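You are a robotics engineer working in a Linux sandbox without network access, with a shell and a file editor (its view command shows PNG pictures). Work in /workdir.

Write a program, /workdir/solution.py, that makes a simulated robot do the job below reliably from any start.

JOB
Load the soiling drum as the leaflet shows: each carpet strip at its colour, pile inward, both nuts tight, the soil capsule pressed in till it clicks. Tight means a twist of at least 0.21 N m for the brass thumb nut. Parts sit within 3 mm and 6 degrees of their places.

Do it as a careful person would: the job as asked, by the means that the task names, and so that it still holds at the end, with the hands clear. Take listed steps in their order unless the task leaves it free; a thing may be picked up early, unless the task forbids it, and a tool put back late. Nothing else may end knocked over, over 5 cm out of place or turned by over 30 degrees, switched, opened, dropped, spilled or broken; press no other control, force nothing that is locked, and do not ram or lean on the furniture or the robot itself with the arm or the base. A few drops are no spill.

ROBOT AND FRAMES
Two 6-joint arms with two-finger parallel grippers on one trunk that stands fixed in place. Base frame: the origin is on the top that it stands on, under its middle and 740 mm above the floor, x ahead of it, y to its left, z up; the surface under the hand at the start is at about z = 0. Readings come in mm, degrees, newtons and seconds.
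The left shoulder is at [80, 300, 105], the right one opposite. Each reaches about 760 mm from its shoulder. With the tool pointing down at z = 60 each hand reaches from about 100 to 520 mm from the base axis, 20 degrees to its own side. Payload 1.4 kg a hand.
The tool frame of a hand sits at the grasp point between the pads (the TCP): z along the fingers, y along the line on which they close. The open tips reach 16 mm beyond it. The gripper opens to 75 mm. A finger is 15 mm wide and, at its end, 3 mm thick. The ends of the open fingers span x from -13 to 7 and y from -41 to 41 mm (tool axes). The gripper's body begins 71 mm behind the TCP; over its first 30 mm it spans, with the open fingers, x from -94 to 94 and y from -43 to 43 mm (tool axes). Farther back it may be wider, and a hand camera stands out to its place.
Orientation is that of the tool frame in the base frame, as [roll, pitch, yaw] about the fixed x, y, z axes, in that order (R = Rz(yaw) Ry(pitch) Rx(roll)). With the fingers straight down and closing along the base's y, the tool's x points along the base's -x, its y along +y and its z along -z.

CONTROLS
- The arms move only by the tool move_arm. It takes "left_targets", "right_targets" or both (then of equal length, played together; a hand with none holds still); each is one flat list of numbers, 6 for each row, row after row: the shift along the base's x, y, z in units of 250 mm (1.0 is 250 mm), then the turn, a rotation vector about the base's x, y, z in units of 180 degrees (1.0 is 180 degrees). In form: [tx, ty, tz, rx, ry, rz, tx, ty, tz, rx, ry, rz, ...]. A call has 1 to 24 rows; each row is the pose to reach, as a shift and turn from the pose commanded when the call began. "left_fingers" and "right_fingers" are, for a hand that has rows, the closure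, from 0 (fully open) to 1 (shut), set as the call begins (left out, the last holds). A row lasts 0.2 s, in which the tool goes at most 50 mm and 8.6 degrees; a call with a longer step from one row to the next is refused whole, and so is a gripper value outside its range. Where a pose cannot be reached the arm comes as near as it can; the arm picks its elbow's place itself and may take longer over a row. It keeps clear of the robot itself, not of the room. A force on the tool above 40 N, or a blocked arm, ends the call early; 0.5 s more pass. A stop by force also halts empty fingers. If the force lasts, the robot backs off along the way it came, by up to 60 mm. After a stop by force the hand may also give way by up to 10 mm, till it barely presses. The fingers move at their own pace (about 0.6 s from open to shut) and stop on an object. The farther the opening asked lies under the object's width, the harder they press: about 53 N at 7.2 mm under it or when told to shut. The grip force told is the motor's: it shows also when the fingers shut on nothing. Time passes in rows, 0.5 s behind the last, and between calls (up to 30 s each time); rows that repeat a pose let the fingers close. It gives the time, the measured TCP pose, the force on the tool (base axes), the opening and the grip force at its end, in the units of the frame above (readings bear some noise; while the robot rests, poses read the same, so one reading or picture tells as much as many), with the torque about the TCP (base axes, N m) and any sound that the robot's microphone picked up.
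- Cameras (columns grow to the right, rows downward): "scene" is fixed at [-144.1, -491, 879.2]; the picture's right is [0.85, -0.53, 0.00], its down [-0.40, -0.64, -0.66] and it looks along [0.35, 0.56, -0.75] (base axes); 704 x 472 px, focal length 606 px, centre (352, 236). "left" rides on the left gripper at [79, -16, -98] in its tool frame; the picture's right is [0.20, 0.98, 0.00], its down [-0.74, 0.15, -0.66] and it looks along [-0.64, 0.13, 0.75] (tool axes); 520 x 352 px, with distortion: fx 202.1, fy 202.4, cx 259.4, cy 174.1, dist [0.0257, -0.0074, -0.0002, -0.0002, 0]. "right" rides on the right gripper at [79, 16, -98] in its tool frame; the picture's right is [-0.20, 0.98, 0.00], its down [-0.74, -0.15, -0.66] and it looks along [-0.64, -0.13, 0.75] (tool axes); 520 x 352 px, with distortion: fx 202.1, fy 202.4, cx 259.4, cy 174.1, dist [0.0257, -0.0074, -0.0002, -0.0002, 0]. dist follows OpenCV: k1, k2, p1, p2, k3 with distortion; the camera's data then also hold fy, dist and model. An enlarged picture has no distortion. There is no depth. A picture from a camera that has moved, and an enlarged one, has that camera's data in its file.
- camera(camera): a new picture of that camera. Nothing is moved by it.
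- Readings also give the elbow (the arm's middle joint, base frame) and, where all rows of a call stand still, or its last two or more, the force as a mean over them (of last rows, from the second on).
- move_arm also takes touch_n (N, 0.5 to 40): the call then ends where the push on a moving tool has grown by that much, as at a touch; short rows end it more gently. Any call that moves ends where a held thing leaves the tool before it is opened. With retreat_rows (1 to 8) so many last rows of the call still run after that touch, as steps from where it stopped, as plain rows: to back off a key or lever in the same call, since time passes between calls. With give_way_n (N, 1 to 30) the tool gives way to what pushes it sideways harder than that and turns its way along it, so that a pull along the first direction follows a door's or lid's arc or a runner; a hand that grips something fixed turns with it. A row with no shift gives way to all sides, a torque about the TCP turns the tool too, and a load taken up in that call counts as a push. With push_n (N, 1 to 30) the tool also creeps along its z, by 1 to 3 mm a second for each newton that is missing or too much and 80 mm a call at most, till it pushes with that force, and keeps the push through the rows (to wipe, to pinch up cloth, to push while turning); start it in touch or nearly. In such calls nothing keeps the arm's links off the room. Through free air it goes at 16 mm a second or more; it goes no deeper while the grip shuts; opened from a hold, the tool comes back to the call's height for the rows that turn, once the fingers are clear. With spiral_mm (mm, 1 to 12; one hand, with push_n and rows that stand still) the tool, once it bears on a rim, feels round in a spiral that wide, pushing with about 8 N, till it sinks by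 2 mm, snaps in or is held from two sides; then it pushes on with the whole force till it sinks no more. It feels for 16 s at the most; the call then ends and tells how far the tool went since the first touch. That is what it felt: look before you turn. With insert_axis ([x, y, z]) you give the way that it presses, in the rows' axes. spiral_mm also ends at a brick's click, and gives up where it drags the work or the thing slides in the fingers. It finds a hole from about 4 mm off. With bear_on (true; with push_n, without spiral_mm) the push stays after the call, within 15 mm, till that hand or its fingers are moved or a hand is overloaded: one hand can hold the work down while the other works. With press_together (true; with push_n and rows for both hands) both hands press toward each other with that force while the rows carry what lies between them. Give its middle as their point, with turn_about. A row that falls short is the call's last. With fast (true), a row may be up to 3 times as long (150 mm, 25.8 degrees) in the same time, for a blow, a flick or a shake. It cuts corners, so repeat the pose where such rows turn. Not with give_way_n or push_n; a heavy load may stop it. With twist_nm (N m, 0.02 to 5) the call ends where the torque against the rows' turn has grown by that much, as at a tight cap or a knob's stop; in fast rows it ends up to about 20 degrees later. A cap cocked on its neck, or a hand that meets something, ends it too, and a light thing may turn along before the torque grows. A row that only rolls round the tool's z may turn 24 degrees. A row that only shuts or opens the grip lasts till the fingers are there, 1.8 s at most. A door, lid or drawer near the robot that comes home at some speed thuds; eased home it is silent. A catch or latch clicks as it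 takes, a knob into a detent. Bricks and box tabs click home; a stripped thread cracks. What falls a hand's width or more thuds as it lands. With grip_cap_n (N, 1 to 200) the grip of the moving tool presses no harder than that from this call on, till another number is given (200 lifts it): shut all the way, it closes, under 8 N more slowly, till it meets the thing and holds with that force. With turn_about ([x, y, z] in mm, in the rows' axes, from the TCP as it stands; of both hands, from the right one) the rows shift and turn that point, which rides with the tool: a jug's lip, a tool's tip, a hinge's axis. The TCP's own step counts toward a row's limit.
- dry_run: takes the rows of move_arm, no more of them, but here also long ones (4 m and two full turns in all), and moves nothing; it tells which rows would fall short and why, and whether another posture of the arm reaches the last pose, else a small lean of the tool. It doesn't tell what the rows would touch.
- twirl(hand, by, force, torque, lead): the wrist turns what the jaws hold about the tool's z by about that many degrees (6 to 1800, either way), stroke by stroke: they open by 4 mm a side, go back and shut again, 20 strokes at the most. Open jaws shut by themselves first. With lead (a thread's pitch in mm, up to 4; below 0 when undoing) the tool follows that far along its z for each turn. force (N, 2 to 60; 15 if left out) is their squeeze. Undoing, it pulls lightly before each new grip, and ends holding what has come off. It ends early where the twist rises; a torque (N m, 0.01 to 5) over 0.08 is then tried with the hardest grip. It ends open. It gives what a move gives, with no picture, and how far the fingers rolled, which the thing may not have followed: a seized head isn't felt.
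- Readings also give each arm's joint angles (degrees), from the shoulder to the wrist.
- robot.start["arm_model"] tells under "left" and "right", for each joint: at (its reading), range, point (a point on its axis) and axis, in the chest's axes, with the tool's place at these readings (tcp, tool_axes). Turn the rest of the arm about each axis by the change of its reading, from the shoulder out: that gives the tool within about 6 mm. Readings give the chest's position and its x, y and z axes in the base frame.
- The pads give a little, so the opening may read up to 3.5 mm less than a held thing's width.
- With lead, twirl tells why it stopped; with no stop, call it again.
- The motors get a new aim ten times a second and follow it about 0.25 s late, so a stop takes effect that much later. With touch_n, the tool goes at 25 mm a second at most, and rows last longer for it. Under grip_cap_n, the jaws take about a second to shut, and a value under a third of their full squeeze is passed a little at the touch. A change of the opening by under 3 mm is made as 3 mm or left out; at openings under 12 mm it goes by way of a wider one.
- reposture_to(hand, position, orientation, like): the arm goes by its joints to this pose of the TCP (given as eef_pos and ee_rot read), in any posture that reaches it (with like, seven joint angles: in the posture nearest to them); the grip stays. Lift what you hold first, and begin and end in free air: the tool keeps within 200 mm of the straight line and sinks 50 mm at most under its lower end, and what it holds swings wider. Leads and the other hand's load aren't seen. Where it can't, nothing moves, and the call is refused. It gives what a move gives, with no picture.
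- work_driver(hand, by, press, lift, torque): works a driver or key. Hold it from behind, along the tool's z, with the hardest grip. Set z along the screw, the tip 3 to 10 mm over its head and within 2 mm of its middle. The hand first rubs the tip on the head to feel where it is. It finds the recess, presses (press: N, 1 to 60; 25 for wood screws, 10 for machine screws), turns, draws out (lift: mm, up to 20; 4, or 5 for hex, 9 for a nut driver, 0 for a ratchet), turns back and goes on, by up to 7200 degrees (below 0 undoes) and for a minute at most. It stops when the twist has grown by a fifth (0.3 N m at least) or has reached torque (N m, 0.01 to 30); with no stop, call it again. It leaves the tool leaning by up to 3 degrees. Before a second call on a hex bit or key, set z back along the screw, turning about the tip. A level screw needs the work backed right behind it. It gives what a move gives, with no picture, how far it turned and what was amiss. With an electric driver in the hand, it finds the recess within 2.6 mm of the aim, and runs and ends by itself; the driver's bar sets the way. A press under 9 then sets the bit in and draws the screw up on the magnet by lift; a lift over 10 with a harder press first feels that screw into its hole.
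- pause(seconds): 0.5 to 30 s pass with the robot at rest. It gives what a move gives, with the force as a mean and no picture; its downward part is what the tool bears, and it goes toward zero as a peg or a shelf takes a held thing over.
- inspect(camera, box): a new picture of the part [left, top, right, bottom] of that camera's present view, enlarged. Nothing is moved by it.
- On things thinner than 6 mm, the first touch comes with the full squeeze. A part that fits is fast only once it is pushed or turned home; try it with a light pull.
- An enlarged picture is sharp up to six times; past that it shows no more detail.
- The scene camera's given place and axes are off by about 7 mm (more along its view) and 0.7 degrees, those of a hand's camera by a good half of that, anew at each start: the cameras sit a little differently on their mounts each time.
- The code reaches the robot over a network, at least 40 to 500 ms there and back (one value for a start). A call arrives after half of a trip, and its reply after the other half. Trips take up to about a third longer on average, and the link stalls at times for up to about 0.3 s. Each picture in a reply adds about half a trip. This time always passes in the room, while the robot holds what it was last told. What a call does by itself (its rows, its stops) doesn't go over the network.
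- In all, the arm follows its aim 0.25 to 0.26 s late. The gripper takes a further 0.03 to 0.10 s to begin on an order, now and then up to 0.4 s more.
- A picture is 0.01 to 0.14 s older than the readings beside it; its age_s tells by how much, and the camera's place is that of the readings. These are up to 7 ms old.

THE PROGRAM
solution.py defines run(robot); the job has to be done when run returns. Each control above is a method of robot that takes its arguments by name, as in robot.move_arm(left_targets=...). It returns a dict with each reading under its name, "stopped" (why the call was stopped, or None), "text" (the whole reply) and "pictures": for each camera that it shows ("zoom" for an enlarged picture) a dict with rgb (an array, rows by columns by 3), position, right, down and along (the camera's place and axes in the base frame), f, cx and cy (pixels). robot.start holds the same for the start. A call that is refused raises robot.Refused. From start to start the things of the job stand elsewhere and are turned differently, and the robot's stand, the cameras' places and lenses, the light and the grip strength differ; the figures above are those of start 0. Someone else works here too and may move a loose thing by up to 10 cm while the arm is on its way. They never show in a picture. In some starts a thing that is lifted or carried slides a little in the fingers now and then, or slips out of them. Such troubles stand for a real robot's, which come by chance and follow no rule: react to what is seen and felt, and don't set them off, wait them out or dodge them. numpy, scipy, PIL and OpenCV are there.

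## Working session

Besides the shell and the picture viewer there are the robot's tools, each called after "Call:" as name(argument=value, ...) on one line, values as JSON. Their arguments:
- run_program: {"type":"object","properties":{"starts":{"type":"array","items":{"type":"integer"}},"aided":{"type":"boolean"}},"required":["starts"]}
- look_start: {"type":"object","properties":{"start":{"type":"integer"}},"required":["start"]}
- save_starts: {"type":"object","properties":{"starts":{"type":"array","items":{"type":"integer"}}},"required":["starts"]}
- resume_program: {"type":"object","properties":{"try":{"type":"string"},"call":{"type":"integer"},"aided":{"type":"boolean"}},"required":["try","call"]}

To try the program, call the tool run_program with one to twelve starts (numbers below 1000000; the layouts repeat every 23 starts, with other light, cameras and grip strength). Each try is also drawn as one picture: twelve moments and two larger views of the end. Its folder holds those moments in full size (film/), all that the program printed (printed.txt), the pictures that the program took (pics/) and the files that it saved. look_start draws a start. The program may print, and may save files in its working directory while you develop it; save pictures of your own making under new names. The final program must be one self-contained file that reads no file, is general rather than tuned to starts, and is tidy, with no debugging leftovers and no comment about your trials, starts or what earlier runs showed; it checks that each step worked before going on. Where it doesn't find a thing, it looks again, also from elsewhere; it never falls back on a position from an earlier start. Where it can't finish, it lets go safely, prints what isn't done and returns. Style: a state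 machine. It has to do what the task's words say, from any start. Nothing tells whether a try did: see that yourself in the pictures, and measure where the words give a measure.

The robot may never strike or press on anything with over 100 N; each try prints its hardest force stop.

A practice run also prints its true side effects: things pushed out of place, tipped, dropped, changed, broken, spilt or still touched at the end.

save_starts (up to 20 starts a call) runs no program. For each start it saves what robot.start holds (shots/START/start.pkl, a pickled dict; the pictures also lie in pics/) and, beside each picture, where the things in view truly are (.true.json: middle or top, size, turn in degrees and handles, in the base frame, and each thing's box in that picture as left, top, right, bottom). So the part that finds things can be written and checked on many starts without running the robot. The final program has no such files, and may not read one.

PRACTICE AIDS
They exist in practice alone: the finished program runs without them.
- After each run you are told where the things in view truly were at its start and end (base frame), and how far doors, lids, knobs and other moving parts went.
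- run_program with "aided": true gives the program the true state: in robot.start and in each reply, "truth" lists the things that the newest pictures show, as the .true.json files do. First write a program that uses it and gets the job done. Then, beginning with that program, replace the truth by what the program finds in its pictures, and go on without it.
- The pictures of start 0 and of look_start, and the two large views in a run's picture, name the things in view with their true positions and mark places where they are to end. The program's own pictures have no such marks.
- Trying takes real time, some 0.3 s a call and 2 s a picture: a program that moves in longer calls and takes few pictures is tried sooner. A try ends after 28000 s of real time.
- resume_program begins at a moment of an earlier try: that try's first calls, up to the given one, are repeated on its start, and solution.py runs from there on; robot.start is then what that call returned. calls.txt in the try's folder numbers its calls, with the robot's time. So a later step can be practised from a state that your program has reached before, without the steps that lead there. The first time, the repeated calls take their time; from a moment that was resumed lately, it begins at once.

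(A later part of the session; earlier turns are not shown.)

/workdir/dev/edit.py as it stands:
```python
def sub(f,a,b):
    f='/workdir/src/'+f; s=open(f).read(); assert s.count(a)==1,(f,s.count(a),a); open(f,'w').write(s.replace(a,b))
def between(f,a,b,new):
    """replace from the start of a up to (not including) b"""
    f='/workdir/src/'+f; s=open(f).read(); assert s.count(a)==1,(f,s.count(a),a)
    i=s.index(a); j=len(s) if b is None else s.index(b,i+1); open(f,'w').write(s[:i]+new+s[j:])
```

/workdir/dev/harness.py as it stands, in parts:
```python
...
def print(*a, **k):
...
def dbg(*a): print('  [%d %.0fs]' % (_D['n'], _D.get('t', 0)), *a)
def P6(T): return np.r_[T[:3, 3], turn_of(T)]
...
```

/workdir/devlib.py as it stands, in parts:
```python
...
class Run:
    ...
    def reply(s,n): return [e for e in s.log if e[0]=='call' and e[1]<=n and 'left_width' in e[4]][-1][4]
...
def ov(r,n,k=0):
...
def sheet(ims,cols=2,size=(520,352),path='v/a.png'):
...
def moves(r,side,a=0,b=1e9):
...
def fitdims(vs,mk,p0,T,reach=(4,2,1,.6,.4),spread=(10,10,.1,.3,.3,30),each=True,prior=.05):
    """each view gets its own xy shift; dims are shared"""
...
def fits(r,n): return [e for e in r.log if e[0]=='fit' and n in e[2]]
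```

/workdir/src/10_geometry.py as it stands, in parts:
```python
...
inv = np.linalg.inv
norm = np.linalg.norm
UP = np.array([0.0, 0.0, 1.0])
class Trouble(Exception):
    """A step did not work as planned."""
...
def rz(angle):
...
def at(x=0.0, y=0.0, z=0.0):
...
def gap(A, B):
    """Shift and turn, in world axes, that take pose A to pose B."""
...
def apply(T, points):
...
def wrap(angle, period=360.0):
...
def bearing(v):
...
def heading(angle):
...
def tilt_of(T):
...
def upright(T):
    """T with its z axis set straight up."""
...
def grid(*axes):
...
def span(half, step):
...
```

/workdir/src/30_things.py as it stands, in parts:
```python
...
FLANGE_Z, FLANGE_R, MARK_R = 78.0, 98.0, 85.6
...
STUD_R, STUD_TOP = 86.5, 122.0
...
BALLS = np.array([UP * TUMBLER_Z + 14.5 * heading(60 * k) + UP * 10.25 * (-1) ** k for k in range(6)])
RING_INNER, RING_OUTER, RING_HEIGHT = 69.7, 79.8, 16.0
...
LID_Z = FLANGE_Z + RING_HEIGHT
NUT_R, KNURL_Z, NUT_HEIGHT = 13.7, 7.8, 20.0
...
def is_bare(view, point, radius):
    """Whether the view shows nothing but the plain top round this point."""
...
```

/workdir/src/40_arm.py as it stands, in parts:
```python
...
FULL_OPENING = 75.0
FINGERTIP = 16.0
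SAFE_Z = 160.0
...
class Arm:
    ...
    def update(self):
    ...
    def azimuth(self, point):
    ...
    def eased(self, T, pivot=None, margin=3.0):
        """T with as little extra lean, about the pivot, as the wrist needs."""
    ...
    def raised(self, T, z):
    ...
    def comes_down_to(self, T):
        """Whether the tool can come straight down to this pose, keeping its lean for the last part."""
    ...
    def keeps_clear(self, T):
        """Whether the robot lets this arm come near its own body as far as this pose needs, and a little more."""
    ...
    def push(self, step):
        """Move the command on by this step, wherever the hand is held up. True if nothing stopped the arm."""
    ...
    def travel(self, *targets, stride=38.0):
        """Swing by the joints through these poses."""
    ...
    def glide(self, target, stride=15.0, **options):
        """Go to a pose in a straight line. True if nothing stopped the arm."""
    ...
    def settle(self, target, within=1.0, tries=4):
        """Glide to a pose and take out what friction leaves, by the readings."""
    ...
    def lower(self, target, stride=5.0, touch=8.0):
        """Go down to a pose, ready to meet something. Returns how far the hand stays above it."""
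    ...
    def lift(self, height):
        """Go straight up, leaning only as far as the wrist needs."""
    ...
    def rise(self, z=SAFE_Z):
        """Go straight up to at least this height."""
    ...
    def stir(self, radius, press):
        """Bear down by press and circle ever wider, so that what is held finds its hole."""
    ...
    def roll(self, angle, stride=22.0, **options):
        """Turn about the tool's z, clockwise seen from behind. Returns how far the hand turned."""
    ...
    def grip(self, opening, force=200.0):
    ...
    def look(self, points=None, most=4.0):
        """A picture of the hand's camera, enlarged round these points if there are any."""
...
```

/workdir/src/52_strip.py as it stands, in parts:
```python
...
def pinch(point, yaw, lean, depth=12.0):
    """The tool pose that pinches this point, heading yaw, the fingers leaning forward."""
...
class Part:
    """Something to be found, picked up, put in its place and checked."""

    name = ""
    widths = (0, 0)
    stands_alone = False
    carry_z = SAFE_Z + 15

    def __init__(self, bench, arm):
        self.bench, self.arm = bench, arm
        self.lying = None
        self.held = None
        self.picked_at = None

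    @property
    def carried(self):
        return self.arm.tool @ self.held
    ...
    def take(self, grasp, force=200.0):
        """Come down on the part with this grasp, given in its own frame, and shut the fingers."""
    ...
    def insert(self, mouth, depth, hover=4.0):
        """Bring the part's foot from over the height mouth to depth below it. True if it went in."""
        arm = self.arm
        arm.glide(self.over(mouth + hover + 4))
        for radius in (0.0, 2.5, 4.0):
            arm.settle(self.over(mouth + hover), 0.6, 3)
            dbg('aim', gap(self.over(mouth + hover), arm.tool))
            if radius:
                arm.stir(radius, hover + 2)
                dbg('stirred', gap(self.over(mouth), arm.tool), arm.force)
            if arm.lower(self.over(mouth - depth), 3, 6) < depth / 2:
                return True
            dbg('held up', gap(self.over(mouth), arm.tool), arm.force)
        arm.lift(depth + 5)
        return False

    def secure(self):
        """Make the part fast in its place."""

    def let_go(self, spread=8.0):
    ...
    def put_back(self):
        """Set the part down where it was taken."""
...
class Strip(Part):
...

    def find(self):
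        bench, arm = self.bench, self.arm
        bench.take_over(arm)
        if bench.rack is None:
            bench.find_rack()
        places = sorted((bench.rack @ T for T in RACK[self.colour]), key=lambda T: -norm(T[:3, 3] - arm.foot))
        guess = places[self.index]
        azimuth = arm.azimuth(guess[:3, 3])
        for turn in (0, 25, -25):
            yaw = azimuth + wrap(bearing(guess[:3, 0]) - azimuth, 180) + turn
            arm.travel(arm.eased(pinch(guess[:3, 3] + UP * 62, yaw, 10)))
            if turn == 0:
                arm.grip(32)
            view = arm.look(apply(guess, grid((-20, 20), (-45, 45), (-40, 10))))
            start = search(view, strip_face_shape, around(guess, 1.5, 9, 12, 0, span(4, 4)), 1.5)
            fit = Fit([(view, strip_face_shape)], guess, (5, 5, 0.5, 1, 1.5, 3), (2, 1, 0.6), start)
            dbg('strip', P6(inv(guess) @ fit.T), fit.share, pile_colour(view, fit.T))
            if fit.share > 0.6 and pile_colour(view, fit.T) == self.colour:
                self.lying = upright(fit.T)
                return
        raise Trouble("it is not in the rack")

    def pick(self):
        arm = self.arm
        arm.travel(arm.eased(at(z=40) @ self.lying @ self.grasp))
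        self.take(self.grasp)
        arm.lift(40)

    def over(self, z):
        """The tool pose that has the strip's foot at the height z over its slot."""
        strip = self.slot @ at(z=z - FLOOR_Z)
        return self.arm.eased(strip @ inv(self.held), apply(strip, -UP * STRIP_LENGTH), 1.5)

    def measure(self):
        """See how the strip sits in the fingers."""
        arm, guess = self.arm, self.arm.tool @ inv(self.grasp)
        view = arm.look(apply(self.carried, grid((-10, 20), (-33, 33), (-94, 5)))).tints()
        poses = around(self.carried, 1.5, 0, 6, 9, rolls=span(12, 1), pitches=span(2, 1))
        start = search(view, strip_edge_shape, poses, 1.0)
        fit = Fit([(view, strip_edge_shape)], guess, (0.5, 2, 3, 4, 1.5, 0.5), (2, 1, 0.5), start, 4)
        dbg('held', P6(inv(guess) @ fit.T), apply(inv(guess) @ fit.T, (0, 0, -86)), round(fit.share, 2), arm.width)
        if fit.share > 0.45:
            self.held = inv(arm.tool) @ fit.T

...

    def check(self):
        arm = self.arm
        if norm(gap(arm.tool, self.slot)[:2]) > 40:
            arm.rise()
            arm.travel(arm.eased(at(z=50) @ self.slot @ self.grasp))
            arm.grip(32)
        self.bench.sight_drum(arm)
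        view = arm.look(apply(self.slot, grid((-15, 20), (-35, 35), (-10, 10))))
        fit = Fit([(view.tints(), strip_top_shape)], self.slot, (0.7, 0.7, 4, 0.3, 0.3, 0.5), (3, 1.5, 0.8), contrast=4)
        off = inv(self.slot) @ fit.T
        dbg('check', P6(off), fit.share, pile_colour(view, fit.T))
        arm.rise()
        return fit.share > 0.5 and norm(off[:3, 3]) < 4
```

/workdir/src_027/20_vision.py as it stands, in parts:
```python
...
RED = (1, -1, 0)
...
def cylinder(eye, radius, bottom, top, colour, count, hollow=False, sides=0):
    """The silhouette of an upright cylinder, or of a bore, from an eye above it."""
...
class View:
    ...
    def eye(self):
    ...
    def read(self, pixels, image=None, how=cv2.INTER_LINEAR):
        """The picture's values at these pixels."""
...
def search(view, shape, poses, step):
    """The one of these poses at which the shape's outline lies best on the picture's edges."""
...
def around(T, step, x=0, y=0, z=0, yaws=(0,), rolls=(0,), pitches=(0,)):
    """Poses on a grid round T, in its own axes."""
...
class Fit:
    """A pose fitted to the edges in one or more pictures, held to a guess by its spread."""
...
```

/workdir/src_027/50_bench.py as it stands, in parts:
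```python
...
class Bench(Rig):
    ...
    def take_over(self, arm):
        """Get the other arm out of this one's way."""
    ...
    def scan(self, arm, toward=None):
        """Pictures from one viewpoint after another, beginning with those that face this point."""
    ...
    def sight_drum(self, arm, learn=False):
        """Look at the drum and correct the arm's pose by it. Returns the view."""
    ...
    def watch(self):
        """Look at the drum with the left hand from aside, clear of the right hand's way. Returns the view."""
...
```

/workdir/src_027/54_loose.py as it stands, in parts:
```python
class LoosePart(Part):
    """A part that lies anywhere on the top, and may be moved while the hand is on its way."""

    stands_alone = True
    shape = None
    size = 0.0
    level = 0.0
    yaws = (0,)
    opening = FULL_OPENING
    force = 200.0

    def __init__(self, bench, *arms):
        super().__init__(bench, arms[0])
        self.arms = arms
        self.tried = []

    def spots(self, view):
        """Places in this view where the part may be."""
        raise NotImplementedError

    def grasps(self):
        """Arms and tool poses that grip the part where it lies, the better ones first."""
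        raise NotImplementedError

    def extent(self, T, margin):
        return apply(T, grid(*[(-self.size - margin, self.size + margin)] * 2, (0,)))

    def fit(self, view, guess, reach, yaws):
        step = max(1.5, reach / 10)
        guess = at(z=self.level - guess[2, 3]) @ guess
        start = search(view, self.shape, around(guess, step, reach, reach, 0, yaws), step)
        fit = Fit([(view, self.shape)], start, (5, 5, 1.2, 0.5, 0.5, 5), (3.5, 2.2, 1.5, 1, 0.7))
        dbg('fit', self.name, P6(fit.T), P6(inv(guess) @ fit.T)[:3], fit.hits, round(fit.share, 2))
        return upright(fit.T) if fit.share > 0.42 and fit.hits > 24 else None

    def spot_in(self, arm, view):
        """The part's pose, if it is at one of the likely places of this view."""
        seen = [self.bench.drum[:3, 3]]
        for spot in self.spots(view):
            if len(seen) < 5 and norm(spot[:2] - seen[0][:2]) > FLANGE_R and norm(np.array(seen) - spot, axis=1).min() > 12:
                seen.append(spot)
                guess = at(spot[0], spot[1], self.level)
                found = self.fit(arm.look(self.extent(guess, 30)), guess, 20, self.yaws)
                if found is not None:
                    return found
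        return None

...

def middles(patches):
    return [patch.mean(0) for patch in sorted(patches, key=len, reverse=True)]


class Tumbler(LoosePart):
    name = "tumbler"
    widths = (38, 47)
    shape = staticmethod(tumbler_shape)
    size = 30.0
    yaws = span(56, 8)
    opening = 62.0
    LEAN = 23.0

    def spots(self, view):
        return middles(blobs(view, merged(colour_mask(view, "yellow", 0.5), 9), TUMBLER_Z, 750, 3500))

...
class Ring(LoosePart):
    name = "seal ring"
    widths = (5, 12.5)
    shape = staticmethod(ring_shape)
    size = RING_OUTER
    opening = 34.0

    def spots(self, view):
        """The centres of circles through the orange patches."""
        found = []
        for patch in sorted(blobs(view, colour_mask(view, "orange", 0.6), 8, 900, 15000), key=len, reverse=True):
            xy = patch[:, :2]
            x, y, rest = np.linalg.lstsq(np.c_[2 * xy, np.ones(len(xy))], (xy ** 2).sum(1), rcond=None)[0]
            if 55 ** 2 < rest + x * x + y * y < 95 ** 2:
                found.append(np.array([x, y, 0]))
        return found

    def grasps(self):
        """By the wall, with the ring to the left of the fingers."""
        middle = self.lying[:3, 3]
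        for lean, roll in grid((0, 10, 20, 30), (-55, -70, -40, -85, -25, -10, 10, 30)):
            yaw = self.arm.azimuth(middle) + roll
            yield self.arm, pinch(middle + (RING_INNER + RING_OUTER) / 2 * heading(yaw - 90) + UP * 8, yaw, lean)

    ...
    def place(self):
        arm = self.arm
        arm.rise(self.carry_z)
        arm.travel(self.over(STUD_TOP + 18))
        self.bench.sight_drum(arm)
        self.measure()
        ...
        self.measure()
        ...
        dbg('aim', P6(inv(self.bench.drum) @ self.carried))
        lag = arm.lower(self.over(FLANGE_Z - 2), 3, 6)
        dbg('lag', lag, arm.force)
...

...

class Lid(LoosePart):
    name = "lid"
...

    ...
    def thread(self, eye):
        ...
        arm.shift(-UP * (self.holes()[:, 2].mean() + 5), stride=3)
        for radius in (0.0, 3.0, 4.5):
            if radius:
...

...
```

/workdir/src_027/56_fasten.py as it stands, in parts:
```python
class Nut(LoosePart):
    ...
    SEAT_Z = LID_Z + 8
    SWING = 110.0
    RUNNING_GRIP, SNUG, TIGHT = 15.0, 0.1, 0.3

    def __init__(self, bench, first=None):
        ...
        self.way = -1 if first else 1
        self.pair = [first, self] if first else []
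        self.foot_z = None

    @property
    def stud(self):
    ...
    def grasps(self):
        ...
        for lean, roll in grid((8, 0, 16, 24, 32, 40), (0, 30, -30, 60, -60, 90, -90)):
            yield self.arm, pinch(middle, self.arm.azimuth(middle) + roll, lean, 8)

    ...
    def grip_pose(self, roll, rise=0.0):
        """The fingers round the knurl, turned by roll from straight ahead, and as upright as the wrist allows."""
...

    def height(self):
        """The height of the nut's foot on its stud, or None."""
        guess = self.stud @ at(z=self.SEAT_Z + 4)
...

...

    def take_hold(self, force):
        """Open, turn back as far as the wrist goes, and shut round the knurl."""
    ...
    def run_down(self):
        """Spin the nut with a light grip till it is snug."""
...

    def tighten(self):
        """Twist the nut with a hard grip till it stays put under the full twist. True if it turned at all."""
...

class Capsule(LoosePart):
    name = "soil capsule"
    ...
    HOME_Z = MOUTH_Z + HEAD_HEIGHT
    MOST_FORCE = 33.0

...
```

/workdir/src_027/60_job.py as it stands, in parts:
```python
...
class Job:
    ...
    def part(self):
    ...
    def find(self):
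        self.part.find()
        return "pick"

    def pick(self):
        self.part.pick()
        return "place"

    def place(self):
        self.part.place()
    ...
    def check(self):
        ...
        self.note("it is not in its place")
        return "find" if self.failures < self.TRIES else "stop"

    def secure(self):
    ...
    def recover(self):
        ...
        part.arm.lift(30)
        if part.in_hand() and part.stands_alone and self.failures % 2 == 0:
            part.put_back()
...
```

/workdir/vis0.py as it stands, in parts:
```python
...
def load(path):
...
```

```bash
cd /workdir; python3 - <<'E'
import sys; sys.path.insert(0,'dev')
from edit import *
sub('52_strip.py','for radius in (0.0, 2.5, 4.0):','for radius in (0.0, 3.0, 4.5):')
sub('52_strip.py','arm.stir(radius, hover + 2)','arm.stir(radius, hover + 2.5)')
sub('52_strip.py','''    stands_alone = False
    carry_z = SAFE_Z + 15
''','''    stands_alone = False
    cramped = False
    carry_z = SAFE_Z + 15
''')
sub('52_strip.py','''    def secure(self):
        """Make the part fast in its place."""
''','''    def mend(self):
        """Set the part right if it sits nearly in its place. True if that was tried."""
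        return False

    def secure(self):
        """Make the part fast in its place."""
''')
sub('54_loose.py','''    yaws = (0,)
    opening = FULL_OPENING
''','''    yaws = (0,)
    spread = (5, 5, 1.2, 0.5, 0.5, 5)
    opening = FULL_OPENING
''')
sub('54_loose.py','''        self.tried = []

    def spots''','''        self.tried = []
        self.grasp = None

    def spots''')
sub('54_loose.py','''    def extent(self, T, margin):''','''    def rough_grasps(self):
        """Those that will do to draw the part out of a cramped place."""
        return ()

    def extent(self, T, margin):''')
between('54_loose.py','    def fit(self, view, guess, reach, yaws):\n        step','    def spot_in','''    def fit(self, view, guess, reach, yaws):
        step = max(1.5, reach / 10)
        guess = at(z=self.level - guess[2, 3]) @ guess
        start = search(view, self.shape, around(guess, step, reach, reach, 2 * (self.spread[2] // 2), yaws), step)
        fit = Fit([(view, self.shape)], start, self.spread, (3.5, 2.2, 1.5, 1, 0.7))
        dbg('fit', self.name, P6(fit.T), P6(inv(guess) @ fit.T)[:3], fit.hits, round(fit.share, 2))
        return fit.T if fit.share > 0.42 and fit.hits > 24 else None

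''')
between('54_loose.py','    def find(self):\n        for arm in self.arms','def middles','''    def find(self):
        self.picked_at = None
        for arm in dict.fromkeys([*self.arms, self.bench.left, self.bench.right]):
            self.bench.take_over(arm)
            arm.rise()
            arm.grip(FULL_OPENING)
            for view in self.bench.scan(arm, None if self.lying is None else self.lying[:3, 3]):
                found = self.spot_in(arm, view)
                if found is not None:
                    self.lying = upright(found)
                    return self.choose_grasp()
        raise Trouble("it is not found")

    def best_of(self, grasps):
        """The first untried grasp with room enough round it, else the one with the most."""
        best, room = None, 0.0
        for arm, T in grasps:
            clearance = min(12.0, self.bench.clearance(arm, T, self.opening))
            fresh = all(other is not arm or norm(gap(T, tried)) > 5 for other, tried in self.tried)
            if fresh and clearance > room and arm.comes_down_to(T):
                self.bench.take_over(arm)
                if arm.keeps_clear(T):
                    best, room = (arm, T), clearance
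        return best

    def choose_grasp(self):
        best = self.best_of(self.grasps())
        self.cramped = best is None
        best = best or self.best_of(self.rough_grasps())
        self.tried = [] if best is None else self.tried + [best]
        if best is None:
            raise Trouble("it cannot be gripped where it lies")
        self.arm, self.grasp = best[0], inv(self.lying) @ best[1]
        dbg('grasp', self.arm.side, self.cramped, P6(best[1])[:3], bearing(-best[1][:3, 0]), tilt_of(best[1]))

    def pick(self):
        arm = self.arm
        self.bench.take_over(arm)
        arm.rise()
        arm.travel(arm.raised(self.lying @ self.grasp, SAFE_Z))
        arm.grip(self.opening)
        for height, reach in ((55, 18), (25, 5)):
            arm.travel(arm.eased(at(z=height) @ self.lying @ self.grasp), stride=20)
            found = self.fit(arm.look(self.extent(self.lying, reach + 8)), self.lying, reach, (0,))
            if found is None:
                raise Trouble("it is no longer where it was")
            self.lying = found
        self.take(self.grasp, self.force)
        arm.lift(18)

    def free_place(self):
        """A bare place with room round it, which both arms reach, as a pose for the tool that grips the part."""
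        bench, arm, grasp = self.bench, self.arm, self.lying @ self.grasp
        middle = (bench.left.foot + bench.right.foot) / 2
        keep_off = [(bench.drum[:3, 3], FLANGE_R + 90), (middle, 110), (bench.left.foot, 175), (bench.right.foot, 175)]
        points = [middle + (x, y, 0) for x, y in grid(np.arange(60, 200, 20), span(220, 20))]
        points = [p for p in points if all(norm((p - q)[:2]) > room for q, room in keep_off)]
        points.sort(key=lambda p: norm(p - self.lying[:3, 3]))
        for view in bench.scan(arm, points[0]):
            for point in (p for p in points if norm(p - view.eye) < 400 and is_bare(view, p * (1, 1, 0), 48)):
                turn = arm.azimuth(point) - bearing(-grasp[:3, 0])
                T = at(*point[:2]) @ rz(turn) @ at(*-self.lying[:2, 3]) @ grasp
                if arm.comes_down_to(T) and arm.keeps_clear(T):
                    return T
        raise Trouble("there is no free place to draw it to")

    def draw_out(self):
        place = self.free_place()
        dbg('place', P6(place)[:3])
        self.pick()
        self.picked_at = place
        self.put_back()
        self.lying = upright(place @ inv(self.grasp))


''')
sub('54_loose.py','''    widths = (38, 47)
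    shape = staticmethod(tumbler_shape)''','''    widths = (34, 48)
    shape = staticmethod(tumbler_shape)''')
between('54_loose.py','''    def grasps(self):
        """Across two of''','    def measure(self):\n        """See how the tumbler','''    def across(self, yaw, lean):
        """The grasp across the upper balls at this heading in the tumbler's frame."""
        middle = 7.25 * np.cos(np.radians(3 * (yaw - 60))) * heading(yaw) + UP * BALLS[0, 2]
        return self.lying @ pinch(middle, yaw, lean, 11.5)

    def grasps(self):
        for lean in (self.LEAN, self.LEAN + 5, self.LEAN - 5):
            for arm in self.arms:
                for yaw in (60, 180, 300):
                    yield arm, self.across(yaw, lean)

    def rough_grasps(self):
        for lean, askew, yaw in grid((0, 12, 24, 34), (0, 30, 10, -10, 20, -20), range(0, 360, 60)):
            for arm in self.arms:
                yield arm, self.across(yaw + askew, lean)

''')
# ring
sub('54_loose.py','''    size = RING_OUTER
''','''    size = RING_OUTER
    spread = (5, 5, 6, 2, 2, 0.1)
''')
sub('54_loose.py','heading(yaw - 90) + UP * 8, yaw, lean)','heading(yaw - 90) + UP * 10, yaw, lean)')
between('54_loose.py',"        lag = arm.lower(self.over(FLANGE_Z - 2), 3, 6)",'class Lid','''        arm.lower(self.over(FLANGE_Z), 3, 6)
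        arm.stir(2.0, 1.5)
        dbg('lag', P6(inv(self.bench.drum) @ self.carried), arm.force)
        self.let_go(6)
        self.bench.landmarks["drum"] = np.eye(4), ringed_drum_shape
        self.bench.landmarks.update({way: (at(0, way * STUD_R), stud_shape) for way in (-1, 1)})
        arm.lift(45)

    def check(self):
        view = self.bench.watch()
        seat = self.bench.drum @ at(z=FLANGE_Z)
        start = search(view, ring_shape, around(seat, 1.5, 12, 12, 3), 1.5)
        fit = Fit([(view, ring_shape)], seat, (6, 6, 3, 3, 3, 0.1), (3, 1.5, 0.8), start)
        off = inv(seat) @ fit.T
        dbg('check', P6(off), fit.share)
        self.seen = fit.T if fit.share > 0.4 else None
        return self.seen is not None and norm(off[:2, 3]) < 2.3 and tilt_of(off) < 1.1

    def mend(self):
        """Push on the side that stands out till the ring drops round the collar."""
        if self.seen is None:
            return False
        arm, drum = self.arm, self.bench.drum
        off = apply(inv(drum), self.seen[:3, 3]) * (1, 1, 0)
        side = min((a for a in range(0, 360, 5) if abs(wrap(a, 180)) < 72), key=lambda a: abs(wrap(a - bearing(off))))
        outward = drum[:3, :3] @ heading(side)
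        yaw = arm.azimuth(drum[:3, 3]) + wrap(bearing(outward) + 90 - arm.azimuth(drum[:3, 3]), 180)

        def tips(radius, z):
            point = drum[:3, 3] + outward * radius + UP * z
            return arm.eased(pinch(point, yaw, 0, FINGERTIP), point)

        clear = RING_OUTER + norm(off) + 11
        arm.travel(tips(clear, SAFE_Z))
        arm.grip(0, 20.0)
        arm.settle(tips(clear, FLANGE_Z + 7), 1.5, 2)
        arm.glide(tips(RING_OUTER + 2, FLANGE_Z + 7), 3, touch_n=6)
        arm.glide(tips(clear, FLANGE_Z + 12))
        arm.rise()
        return True

    def secure(self):
        self.bench.landmarks["ring"] = at(*(inv(self.bench.drum) @ self.seen)[:2, 3], FLANGE_Z), ring_rim_shape


''')
sub('54_loose.py','''    opening = 34.0

''','''    opening = 34.0
    seen = None

''')
# nut
between('56_fasten.py','''        self.foot_z = None

    @property''','    def spots(self, view):\n        """Yellow','''        self.stud = bench.drum @ at(0, self.way * STUD_R)
        self.foot_z = None

''')
sub('56_fasten.py','''    def measure(self):
        """See how the nut''','''    def rough_grasps(self):
        middle = apply(self.lying, UP * (KNURL_Z + NUT_HEIGHT) / 2)
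        for lean, yaw in grid((0, 12, 24), range(0, 360, 15)):
            for arm in (self.bench.right, self.bench.left):
                yield arm, pinch(middle, yaw, lean, 8)

    def sight_stud(self):
        self.bench.sight_drum(self.arm)
        stud = self.bench.drum @ at(0, self.way * STUD_R)
        view = self.arm.look(apply(stud, grid((-15, 15), (-15, 15), (LID_Z, STUD_TOP + 10))))
        start = search(view, stud_tip_shape, around(stud, 0.5, 4, 4), 0.5)
        fit = Fit([(view, stud_tip_shape)], start, (2, 2, 0.01, 0.01, 0.01, 0.01), (1, 0.6, 0.4), contrast=5)
        dbg('stud', P6(inv(stud) @ fit.T)[:2], round(fit.share, 2))
        self.stud = fit.T if fit.share > 0.5 else stud

    def measure(self):
        """See how the nut''')
sub('56_fasten.py','''            yield self.arm, pinch(middle, self.arm.azimuth(middle) + roll, lean, 8)''','''            yield self.bench.left, pinch(middle, self.bench.left.azimuth(middle) + roll, lean, 8)''')
sub('56_fasten.py','''        self.bench.sight_drum(arm)
        self.measure()
        self.insert(STUD_TOP, 10)''','''        self.sight_stud()
        self.measure()
        self.insert(STUD_TOP, 10)''')
between('56_fasten.py','    def height(self):\n        """The height of the nut','    def take_hold','''    def check(self):
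        arm = self.arm = self.bench.left
        self.bench.take_over(arm)
        arm.rise()
        arm.travel(self.grip_pose(-30 * self.way, 38))
        arm.grip(self.opening)
        self.bench.sight_drum(arm)
        guess = self.bench.drum @ at(0, self.way * STUD_R, self.SEAT_Z + 4)
        view = arm.look(apply(guess, grid((-25, 25), (-25, 25), (-5, 35))))
        start = search(view, nut_shape, around(guess, 1, 3, 3, 10), 1.0)
        fit = Fit([(view, nut_shape)], guess, (1.5, 1.5, 10, 2, 2, 0.1), (1.5, 1, 0.7), start, 5)
        dbg('nut', P6(inv(guess) @ fit.T) + (0, 0, 106, 0, 0, 0), round(fit.share, 2))
        if fit.share < 0.4 or norm(gap(guess, fit.T)[:2]) > 4:
            return False
        self.stud, self.foot_z = at(*fit.T[:2, 3], self.stud[2, 3]), fit.T[2, 3]
        return True

''')
between('56_fasten.py','    def tighten(self):','class Capsule','''    def tighten(self, stops):
        """Twist the nut with a hard grip till it has stood the full twist so many times in a row."""
        arm, count = self.arm, 0
        for _ in range(10):
            self.take_hold(200.0)
            turned = arm.roll(66, 3, twist_nm=self.TIGHT)
            dbg('tighten', self.name, turned, self.bench.reply['left_torque'], (self.bench.reply['stopped'] or '')[:50])
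            count = count + 1 if "torque" in (self.bench.reply["stopped"] or "") else 0
            if count >= stops and turned < self.KNURL_PLAY:
                break
        else:
            raise Trouble("it does not get tight")
        arm.grip(self.opening)
        arm.lift(30)
        if not self.check() or self.foot_z > self.SEAT_Z + 4:
            raise Trouble("it is not down on the lid")

    def secure(self):
        """The second nut presses the seal and may slacken the first, so that one is tried again."""
        self.run_down()
        self.tighten(2)
        self.bench.landmarks[self.way] = at(0, self.way * STUD_R, self.SEAT_Z), nut_shape
        if self.first:
            if not self.first.check():
                raise Trouble("the first nut is not on its stud")
            self.first.tighten(1)


''')
sub('56_fasten.py','''        self.pair = [first, self] if first else []
''','''        self.first = first
''')
sub('56_fasten.py','''    SWING = 110.0
''','''    SWING, KNURL_PLAY = 110.0, 25.0
''')
# capsule
between('56_fasten.py','    def height(self):\n        """The height of the capsule',None,'''    def sight_head(self):
        """See where the capsule's top is. True if it stands in the bore."""
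        guess = self.bore @ at(z=self.HOME_Z + 14)
        view = self.arm.look(apply(guess, grid((-25, 25), (-25, 25), (-40, 22))))
        start = search(view, head_shape, around(guess, 1, 3, 3, 18), 1.0)
        fit = Fit([(view, head_shape)], guess, (2, 2, 20, 3, 3, 0.1), (1.5, 1, 0.8), start, 5)
        dbg('capsule', P6(inv(self.bore) @ fit.T), round(fit.share, 2))
        if fit.share < 0.35 or norm(gap(guess, fit.T)[:2]) > 6:
            return False
        self.top = fit.T[:3, 3]
        return True

    def edge_at(self, point):
        """The tool pose that has the lowest edge of the leaning fingertips at this point."""
        return self.arm.eased(pinch(point, self.arm.azimuth(point), 0, FINGERTIP) @ at(-5.5), point, 2.0)

    def check(self):
        arm = self.arm
        self.bore = self.bench.drum if self.bore is None else self.bore
        arm.rise(200)
        arm.travel(self.edge_at(apply(self.bore, UP * (self.HOME_Z + 42))))
        arm.grip(self.opening)
        self.bench.sight_drum(arm)
        return self.sight_head()

    def secure(self):
        """Press on the middle of the head with the shut fingers till it clicks. Pressed aside, it would jam."""
        arm = self.arm
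        arm.grip(0, 20.0)
        for within in (1.5, 0.8):
            arm.settle(self.edge_at(self.top + UP * 4), within, 3)
            self.sight_head()
        arm.glide(self.edge_at(self.top - UP * 4), 4)
        pushed = 0
        while not self.bench.reply.get("heard") and arm.force[2] < self.MOST_FORCE and pushed < 80:
            pushed += 5
            if not arm.push(-UP * 5):
                break
            dbg(apply(inv(self.bore) @ arm.tool, (5.5, 0, FINGERTIP)), arm.force, tilt_of(arm.tool))
        clicked = self.bench.reply.get("heard")
        arm.push(UP * (pushed + 10))
        if not self.check() or self.top[2] > self.HOME_Z + (3 if clicked else 1.5):
            raise Trouble("it is not pressed home")
''')
sub('56_fasten.py','MOST_FORCE = 33.0','MOST_FORCE = 28.0')
# job
sub('60_job.py','''        self.part.find()
        return "pick"
''','''        self.part.find()
        return "draw_out" if self.part.cramped else "pick"

    def draw_out(self):
        self.part.draw_out()
        self.failures += 1
        return "find"
''')
sub('60_job.py','''        return "find" if self.failures < self.TRIES else "stop"
''','''        return "mend" if self.failures < self.TRIES else "stop"

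    def mend(self):
        return "check" if self.part.mend() else "find"
''')
sub('60_job.py','part.stands_alone and self.failures % 2 == 0:','part.stands_alone and (part.cramped or self.failures % 2 == 0):')
E
cat > dev/ring.py <<'E'
def main(job):
    job.state='check'; job.part.seen=None
    for i in range(6):
        job.step()
        if job.state=='find': break
E
python3 build.py ring 'runs/027_start111/state_0282_*'
```

```text
/workdir/runs/027_start111/state_0282_check.pkl
```

Call:
resume_program(try="027_start111", call=282)

```text
start 111: the program ran to its end; ended at 454 s after 31 calls; force stops 0; side effects: none; picture: runs/032_start111/film.png
truly, at the start (base frame, mm): cream carpet strip middle [312.0, 285.0, 48.0], turned -90.0 degrees; red carpet strip middle [312.0, 375.0, 48.0], turned -90.0 degrees; cream carpet strip middle [358.0, 285.0, 48.0], turned -90.0 degrees; red carpet strip middle [358.0, 375.0, 48.0], turned -90.0 degrees; cream carpet strip middle [404.0, 285.0, 48.0], turned -90.0 degrees; red carpet strip middle [404.0, 375.0, 48.0], turned -90.0 degrees; studded tumbler middle [149.0, -141.0, 19.0], turned -74.0 degrees; orange seal ring middle [470.0, 517.0, 8.0], turned -85.0 degrees; clear drum lid middle [370.0, -158.0, 17.0], turned -93.0 degrees; brass thumb nut middle [226.0, -93.0, 10.0], turned -76.0 degrees; brass thumb nut middle [183.0, -34.0, 10.0], turned -110.0 degrees; soil capsule middle [240.0, 440.0, 34.0], turned -90.0 degrees; notebook middle [575.0, -370.0, 7.0], turned -86.0 degrees; soiling drum middle [295.0, 110.0, 61.0], turned -90.0 degrees; leaflet middle [588.0, 83.0, 133.0], turned -90.0 degrees
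truly, at the end (base frame, mm): cream carpet strip middle [269.0, 66.0, 49.0], turned 150.0 degrees; red carpet strip middle [244.0, 110.0, 49.0], turned 90.0 degrees; cream carpet strip middle [269.0, 154.0, 49.0], turned 30.0 degrees; red carpet strip middle [320.0, 66.0, 49.0], turned -150.0 degrees; cream carpet strip middle [346.0, 110.0, 49.0], turned -90.0 degrees; red carpet strip middle [320.0, 154.0, 49.0], turned -30.0 degrees; studded tumbler middle [295.0, 110.0, 25.0], turned 28.0 degrees; orange seal ring middle [293.0, 111.0, 88.0], turned -136.0 degrees; clear drum lid middle [370.0, -158.0, 17.0], turned -93.0 degrees; brass thumb nut middle [226.0, -93.0, 10.0], turned -76.0 degrees; brass thumb nut middle [183.0, -34.0, 10.0], turned -110.0 degrees; soil capsule middle [240.0, 440.0, 34.0], turned -90.0 degrees; soiling drum middle [295.0, 110.0, 61.0], turned -90.0 degrees; leaflet middle [588.0, 83.0, 133.0], turned -90.0 degrees; notebook middle [575.0, -370.0, 7.0], turned -86.0 degrees
seal ring, check: it is not in its place
seal ring, check: it is not in its place
seal ring, check: it is not in its place
real 51 s cpu 2 s calls 313 robot 454 s
```

```bash
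cd /workdir; grep -v "\] stopped in" $(ls -d runs/0*_start111 | tail -1)/dbg.txt | cut -c1-170
```

```text
  [282 0s] == check seal ring
  [286 399s] drum left [-1.47 -0.76 -1.62  0.22 -0.07 -0.06] 127 0.88 0.29
  [286 399s] check [-1.14 -1.16  0.62 -1.07 -1.92  0.  ] 0.7083333333333334
seal ring, check: it is not in its place
  [286 399s] == mend seal ring
  [293 414s] == check seal ring
  [296 418s] drum left [-1.62 -0.96 -1.52  0.22 -0.04 -0.1 ] 127 0.88 0.3
  [296 418s] check [-0.46 -1.22  0.33 -1.24 -1.68  0.  ] 0.7203389830508474
seal ring, check: it is not in its place
  [296 418s] == mend seal ring
   [301] stopped: stopped in row 4 (left hand): the force on the tool changed by as much as was asked; the commanded pose now lies on the row's line, as far along as the 
  [303 434s] == check seal ring
  [306 438s] drum left [-1.92 -0.71 -1.75  0.3   0.05 -0.1 ] 126 0.88 0.29
  [306 438s] check [-0.46 -1.2   0.35 -1.28 -1.67 -0.  ] 0.7166666666666667
seal ring, check: it is not in its place
  [306 438s] == mend seal ring
   [311] stopped: stopped in row 5 (left hand): the force on the tool changed by as much as was asked; the commanded pose now lies on the row's line, as far along as the 
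real 51 s cpu 2 s calls 313 robot 454 s
```

```bash
cd /workdir; rm -f v/a.png; python3 - <<'E'
from devlib import *
r=Run('032_start111')
print(sorted(os.path.basename(f) for f in glob.glob(r.dir+'/ov*')))
moves(r,'left',287,303)
f=sorted(glob.glob(r.dir+'/pics/*.png')); print(f)
im=[cv2.imread(x)[...,::-1] for x in f[-3:]]
r0=Run('027_start111')
sheet([im[-1],ov(r,306,1)],2,(780,528))
E
```

```text
['ov_0286_0001.jpg', 'ov_0286_0002.jpg', 'ov_0296_0003.jpg', 'ov_0296_0004.jpg', 'ov_0306_0005.jpg', 'ov_0306_0006.jpg']
287 move_ 8 401.5 [231.1, 56.6, 174.3] [-178.8, 4.6, 138.1] [1.2, 0.1, -0.2] [-0.01, 0.05, 0.0] 74.9 
288 move_ 5 407.5 [231.1, 56.3, 174.8] [-179.0, 4.6, 138.2] [-0.3, 0.4, -0.6] [0.01, 0.02, 0.02] 0.0 
289 move_ 6 409.3 [231.8, 53.7, 104.8] [179.5, -2.2, 137.7] [0.2, 0.7, -0.6] [-0.01, -0.06, -0.03] 0.0 
290 move_ 2 410.3 [234.0, 53.9, 103.9] [179.5, -2.0, 138.2] [-0.7, 0.2, 0.5] [0.03, 0.01, 0.01] 0.0 
291 move_ 5 411.9 [238.7, 60.3, 102.3] [179.5, -2.6, 138.2] [-1.4, 1.0, -0.7] [0.0, 0.04, -0.02] 0.0 
292 move_ 2 412.9 [234.3, 56.5, 109.6] [179.5, -2.5, 138.3] [-0.2, 0.2, 0.0] [-0.05, 0.03, -0.04] 0.0 
293 move_ 4 414.3 [235.6, 56.0, 159.9] [179.9, -0.7, 138.2] [0.0, 0.4, -0.4] [-0.04, -0.02, 0.0] 0.0 
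294 move_ 8 416.5 [239.8, 231.4, 238.6] [-179.6, 31.9, 120.7] [0.2, -0.5, 0.5] [0.0, 0.0, -0.02] 0.0 
295 move_ 5 418.5 [238.9, 231.6, 237.3] [-179.3, 31.7, 120.8] [-0.2, 0.5, -0.4] [-0.01, -0.03, 0.02] 74.9 
297 move_ 9 421.1 [265.3, 34.6, 175.1] [-174.8, 7.2, 163.5] [-3.4, 1.4, -2.0] [-0.04, -0.01, 0.01] 74.9 
298 move_ 5 427.1 [265.3, 35.0, 174.7] [-175.0, 7.3, 163.5] [-0.5, 0.6, -0.6] [0.01, 0.02, 0.05] 0.3 
299 move_ 6 428.9 [266.0, 28.9, 106.5] [179.2, -1.8, 163.1] [-0.5, 0.1, 2.0] [0.03, -0.09, -0.02] 0.3 
300 move_ 2 429.9 [266.9, 29.0, 105.2] [179.3, -1.7, 163.2] [-0.9, -0.6, 0.9] [0.06, -0.06, 0.02] 0.3 
301 move_ 6 431.3 [266.9, 26.8, 104.5] [-179.7, -1.1, 162.9] [-1.0, 0.0, 0.0] [-0.07, 0.0, 0.0] 0.3 stopped in row 4 (left hand): the force 
302 move_ 2 432.3 [266.4, 30.4, 107.0] [179.1, -1.9, 162.9] [-0.6, -1.2, -1.1] [0.04, 0.01, -0.05] 0.3 
303 move_ 4 433.7 [268.1, 34.4, 159.1] [-179.6, 0.4, 163.1] [-0.6, 0.4, -0.7] [0.01, 0.04, 0.0] 0.3 
['/workdir/runs/032_start111/pics/326_zoom.png', '/workdir/runs/032_start111/pics/337_zoom.png', '/workdir/runs/032_start111/pics/348_zoom.png']
```

View /workdir/v/a.png

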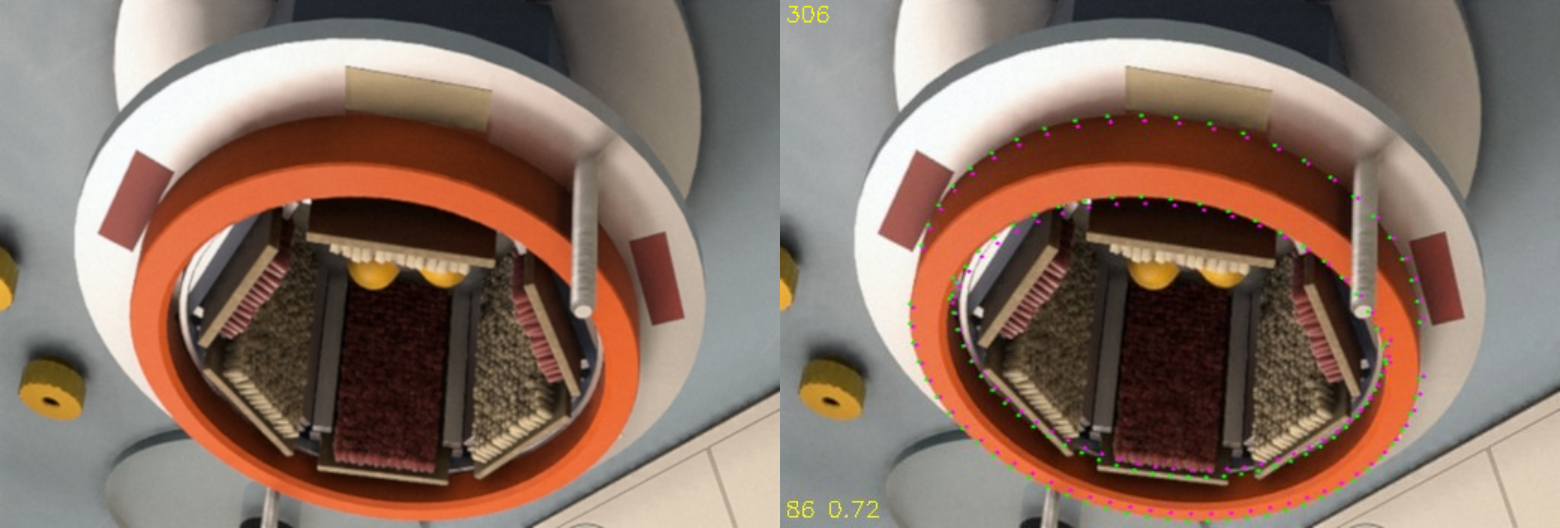

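```bash
cd /workdir; python3 - <<'E'
import sys; sys.path.insert(0,'dev')
from edit import *
between('54_loose.py','''        """Push on the side that stands out''','        yaw = arm.azimuth(drum[:3, 3]) + wrap(bearing(outward)','''        """A ring that rides on the collar stands out on its low side. Push that in, clear of the studs."""
        if self.seen is None:
            return False
        arm, drum = self.arm, self.bench.drum
        off = inv(drum) @ self.seen
        sides = [*range(-60, 61, 5), *range(120, 241, 5)]
        outward = drum[:3, :3] @ max(map(heading, sides), key=lambda side: side @ (off[:3, 3] + 200 * off[:3, 2]))
''')
sub('54_loose.py','clear = RING_OUTER + norm(off) + 11','clear = RING_OUTER + norm(off[:2, 3]) + 13')
sub('54_loose.py','''        arm.glide(tips(RING_OUTER + 2, FLANGE_Z + 7), 3, touch_n=6)
''','''        arm.glide(tips(RING_OUTER + 1, FLANGE_Z + 7), 3)
''')
E
python3 build.py ring 'runs/027_start111/state_0282_*'
```

```text
/workdir/runs/027_start111/state_0282_check.pkl
```

Call:
resume_program(try="027_start111", call=282)

```text
start 111: the program ran to its end; ended at 419 s after 13 calls; force stops 0; side effects: none; picture: runs/033_start111/film.png
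truly, at the start (base frame, mm): cream carpet strip middle [312.0, 285.0, 48.0], turned -90.0 degrees; red carpet strip middle [312.0, 375.0, 48.0], turned -90.0 degrees; cream carpet strip middle [358.0, 285.0, 48.0], turned -90.0 degrees; red carpet strip middle [358.0, 375.0, 48.0], turned -90.0 degrees; cream carpet strip middle [404.0, 285.0, 48.0], turned -90.0 degrees; red carpet strip middle [404.0, 375.0, 48.0], turned -90.0 degrees; studded tumbler middle [149.0, -141.0, 19.0], turned -74.0 degrees; orange seal ring middle [470.0, 517.0, 8.0], turned -85.0 degrees; clear drum lid middle [370.0, -158.0, 17.0], turned -93.0 degrees; brass thumb nut middle [226.0, -93.0, 10.0], turned -76.0 degrees; brass thumb nut middle [183.0, -34.0, 10.0], turned -110.0 degrees; soil capsule middle [240.0, 440.0, 34.0], turned -90.0 degrees; notebook middle [575.0, -370.0, 7.0], turned -86.0 degrees; soiling drum middle [295.0, 110.0, 61.0], turned -90.0 degrees; leaflet middle [588.0, 83.0, 133.0], turned -90.0 degrees
truly, at the end (base frame, mm): cream carpet strip middle [269.0, 66.0, 49.0], turned 150.0 degrees; red carpet strip middle [244.0, 110.0, 49.0], turned 90.0 degrees; cream carpet strip middle [269.0, 154.0, 49.0], turned 30.0 degrees; red carpet strip middle [320.0, 66.0, 49.0], turned -150.0 degrees; cream carpet strip middle [346.0, 110.0, 49.0], turned -90.0 degrees; red carpet strip middle [320.0, 154.0, 49.0], turned -30.0 degrees; studded tumbler middle [295.0, 110.0, 25.0], turned 28.0 degrees; orange seal ring middle [294.0, 110.0, 86.0], turned -136.0 degrees; clear drum lid middle [370.0, -158.0, 17.0], turned -93.0 degrees; brass thumb nut middle [226.0, -93.0, 10.0], turned -76.0 degrees; brass thumb nut middle [183.0, -34.0, 10.0], turned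 -110.0 degrees; soil capsule middle [240.0, 440.0, 34.0], turned -90.0 degrees; soiling drum middle [295.0, 110.0, 61.0], turned -90.0 degrees; notebook middle [575.0, -370.0, 7.0], turned -86.0 degrees; leaflet middle [588.0, 83.0, 133.0], turned -90.0 degrees
seal ring, check: it is not in its place
real 25 s cpu 1 s calls 295 robot 418 s
```

```bash
cd /workdir; grep -v "\] stopped in" $(ls -d runs/0*_start111 | tail -1)/dbg.txt | cut -c1-170
```

```text
  [282 0s] == check seal ring
  [286 399s] drum left [-1.55 -0.62 -1.6   0.28 -0.03 -0.06] 124 0.86 0.29
  [286 399s] check [-1.13 -1.25  0.59 -1.16 -1.93 -0.  ] 0.7
seal ring, check: it is not in its place
  [286 399s] == mend seal ring
  [292 414s] == check seal ring
  [295 418s] drum left [-1.67 -0.97 -1.71  0.26 -0.09 -0.23] 134 0.93 0.29
  [295 418s] check [ 0.6  -1.99 -1.93 -0.34 -0.35  0.  ] 0.625
  [295 418s] == secure seal ring
real 25 s cpu 1 s calls 295 robot 418 s
```

```bash
cd /workdir; python3 - <<'E'
from devlib import *
import json,re
d=json.load(open(glob.glob('shots/3/pics/*scene.true.json')[0])); d=d if isinstance(d,list) else d['things']
for t in d: print(t['name'],t['size'],t['foot_top_z'])
vs=[];Ts=[]
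for s in ('027_start101','027_start104','027_start105','027_start106','027_start108','027_start109','027_start114','033_start111'):
    r=Run(s); L=open(r.dir+'/dbg.txt').read()
    n=int(re.findall(r'\[(\d+) \d+s\] == secure seal',L)[0]); f=fits(r,n)
    v=r.view(n); v.T=f[0][3]@inv(f[0][4])@v.T; vs.append(v); Ts.append(f[-1][3])
mk=lambda p:(lambda eye: np.vstack([cylinder(eye,p[0],p[2],p[3],RED,60),cylinder(eye,p[1],p[2],p[3],RED,60,hollow=True)]))
fitdims(vs,mk,(79.8,69.7,1,15),Ts,reach=(2,1,.6),spread=(2,2,.01,.01,.01,.01))
E
```

```text
cream carpet strip [50.0, 11.0, 86.0] [5.0, 91.0]
red carpet strip [50.0, 11.0, 86.0] [5.0, 91.0]
cream carpet strip [50.0, 11.0, 86.0] [5.0, 91.0]
red carpet strip [50.0, 11.0, 86.0] [5.0, 91.0]
cream carpet strip [50.0, 11.0, 86.0] [5.0, 91.0]
red carpet strip [50.0, 11.0, 86.0] [5.0, 91.0]
studded tumbler [57.0, 57.0, 52.0] [-7.0, 45.0]
orange seal ring [158.0, 156.0, 16.0] [0.0, 16.0]
clear drum lid [195.0, 196.0, 34.0] [0.0, 34.0]
brass thumb nut [28.0, 28.0, 20.0] [0.0, 20.0]
brass thumb nut [28.0, 28.0, 20.0] [0.0, 20.0]
leaflet [420.0, 193.0, 265.0] [0.0, 265.0]
notebook [155.0, 210.0, 13.0] [0.0, 13.0]
soiling drum [196.0, 196.0, 122.0] [0.0, 122.0]
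[80.3  69.9   0.14 12.61] [np.float64(0.76), np.float64(0.64), np.float64(0.65), np.float64(0.62), np.float64(0.67), np.float64(0.73), np.float64(0.61), np.float64(0.46)]
    [294.88  80.88  78.     0.     0.     0.08]
    [293.91 129.2   78.     0.     0.     1.91]
    [292.86 105.85  78.     0.     0.    -3.09]
    [290.97 118.8   78.     0.    -0.     0.79]
    [295.76  91.08  78.    -0.     0.     0.81]
    [296.78 105.06  78.    -0.    -0.    -1.83]
    [300.59 119.93  78.     0.     0.     2.37]
    [294.8  128.22  78.    -0.    -0.     3.39]
```

```bash
cd /workdir; rm -f v/a.png; python3 - <<'E'
from devlib import *
import json,re
vs=[];Ts=[];G=[]
for s in ('027_start101','027_start104','027_start105','027_start106','027_start108','027_start109','027_start114','033_start111'):
    r=Run(s); L=open(r.dir+'/dbg.txt').read()
    n=int(re.findall(r'\[(\d+) \d+s\] == secure seal',L)[0]); f=fits(r,n)
    v=r.view(n); v.T=f[0][3]@inv(f[0][4])@v.T; vs.append(v); Ts.append(f[-1][3])
for R,r_,z0,z1 in ((79.8,69.7,1,15),(79,69,0.3,15.7),(78.8,69.2,0.3,15.7),(79,69.5,0.3,15),(79.3,69.5,0,14.5),(80.3,69.9,.1,12.6)):
    sh=lambda eye: np.vstack([cylinder(eye,R,z0,z1,RED,60),cylinder(eye,r_,z0,z1,RED,60,hollow=True)])
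    out=[]
    for v,T in zip(vs,Ts):
        f=Fit([(v,sh)],T,(6,6,3,3,3,.1),(3,1.5,.8)); out.append(np.r_[P6(inv(T)@f.T)[:5],f.share])
    out=np.array(out); print(R,r_,z0,z1,out[:-1].mean(0),out[-1])
sheet([vs[0].image,vs[-1].image],2,(780,528))
E
```

```text
79.8 69.7 1 15 [ 0.58 -0.06 -1.31  0.13  0.16  0.59] [ 0.61 -2.   -1.93 -0.34 -0.36  0.62]
79 69 0.3 15.7 [-0.    0.27 -0.39  0.03  0.09  0.58] [-0.72  0.16 -0.75 -0.29 -0.41  0.56]
78.8 69.2 0.3 15.7 [-0.08  0.28  0.02  0.11  0.15  0.6 ] [-0.87  0.44 -0.33 -0.2  -0.34  0.53]
79 69.5 0.3 15 [0.05 0.18 0.28 0.11 0.11 0.58] [-0.45 -0.16 -0.13 -0.21 -0.26  0.57]
79.3 69.5 0 14.5 [0.25 0.08 0.19 0.14 0.15 0.59] [-0.07 -0.87 -0.34 -0.28 -0.34  0.58]
80.3 69.9 0.1 12.6 [ 0.92 -0.27  0.04  0.15  0.13  0.62] [ 1.12 -2.9  -0.46 -0.32 -0.4   0.57]
```

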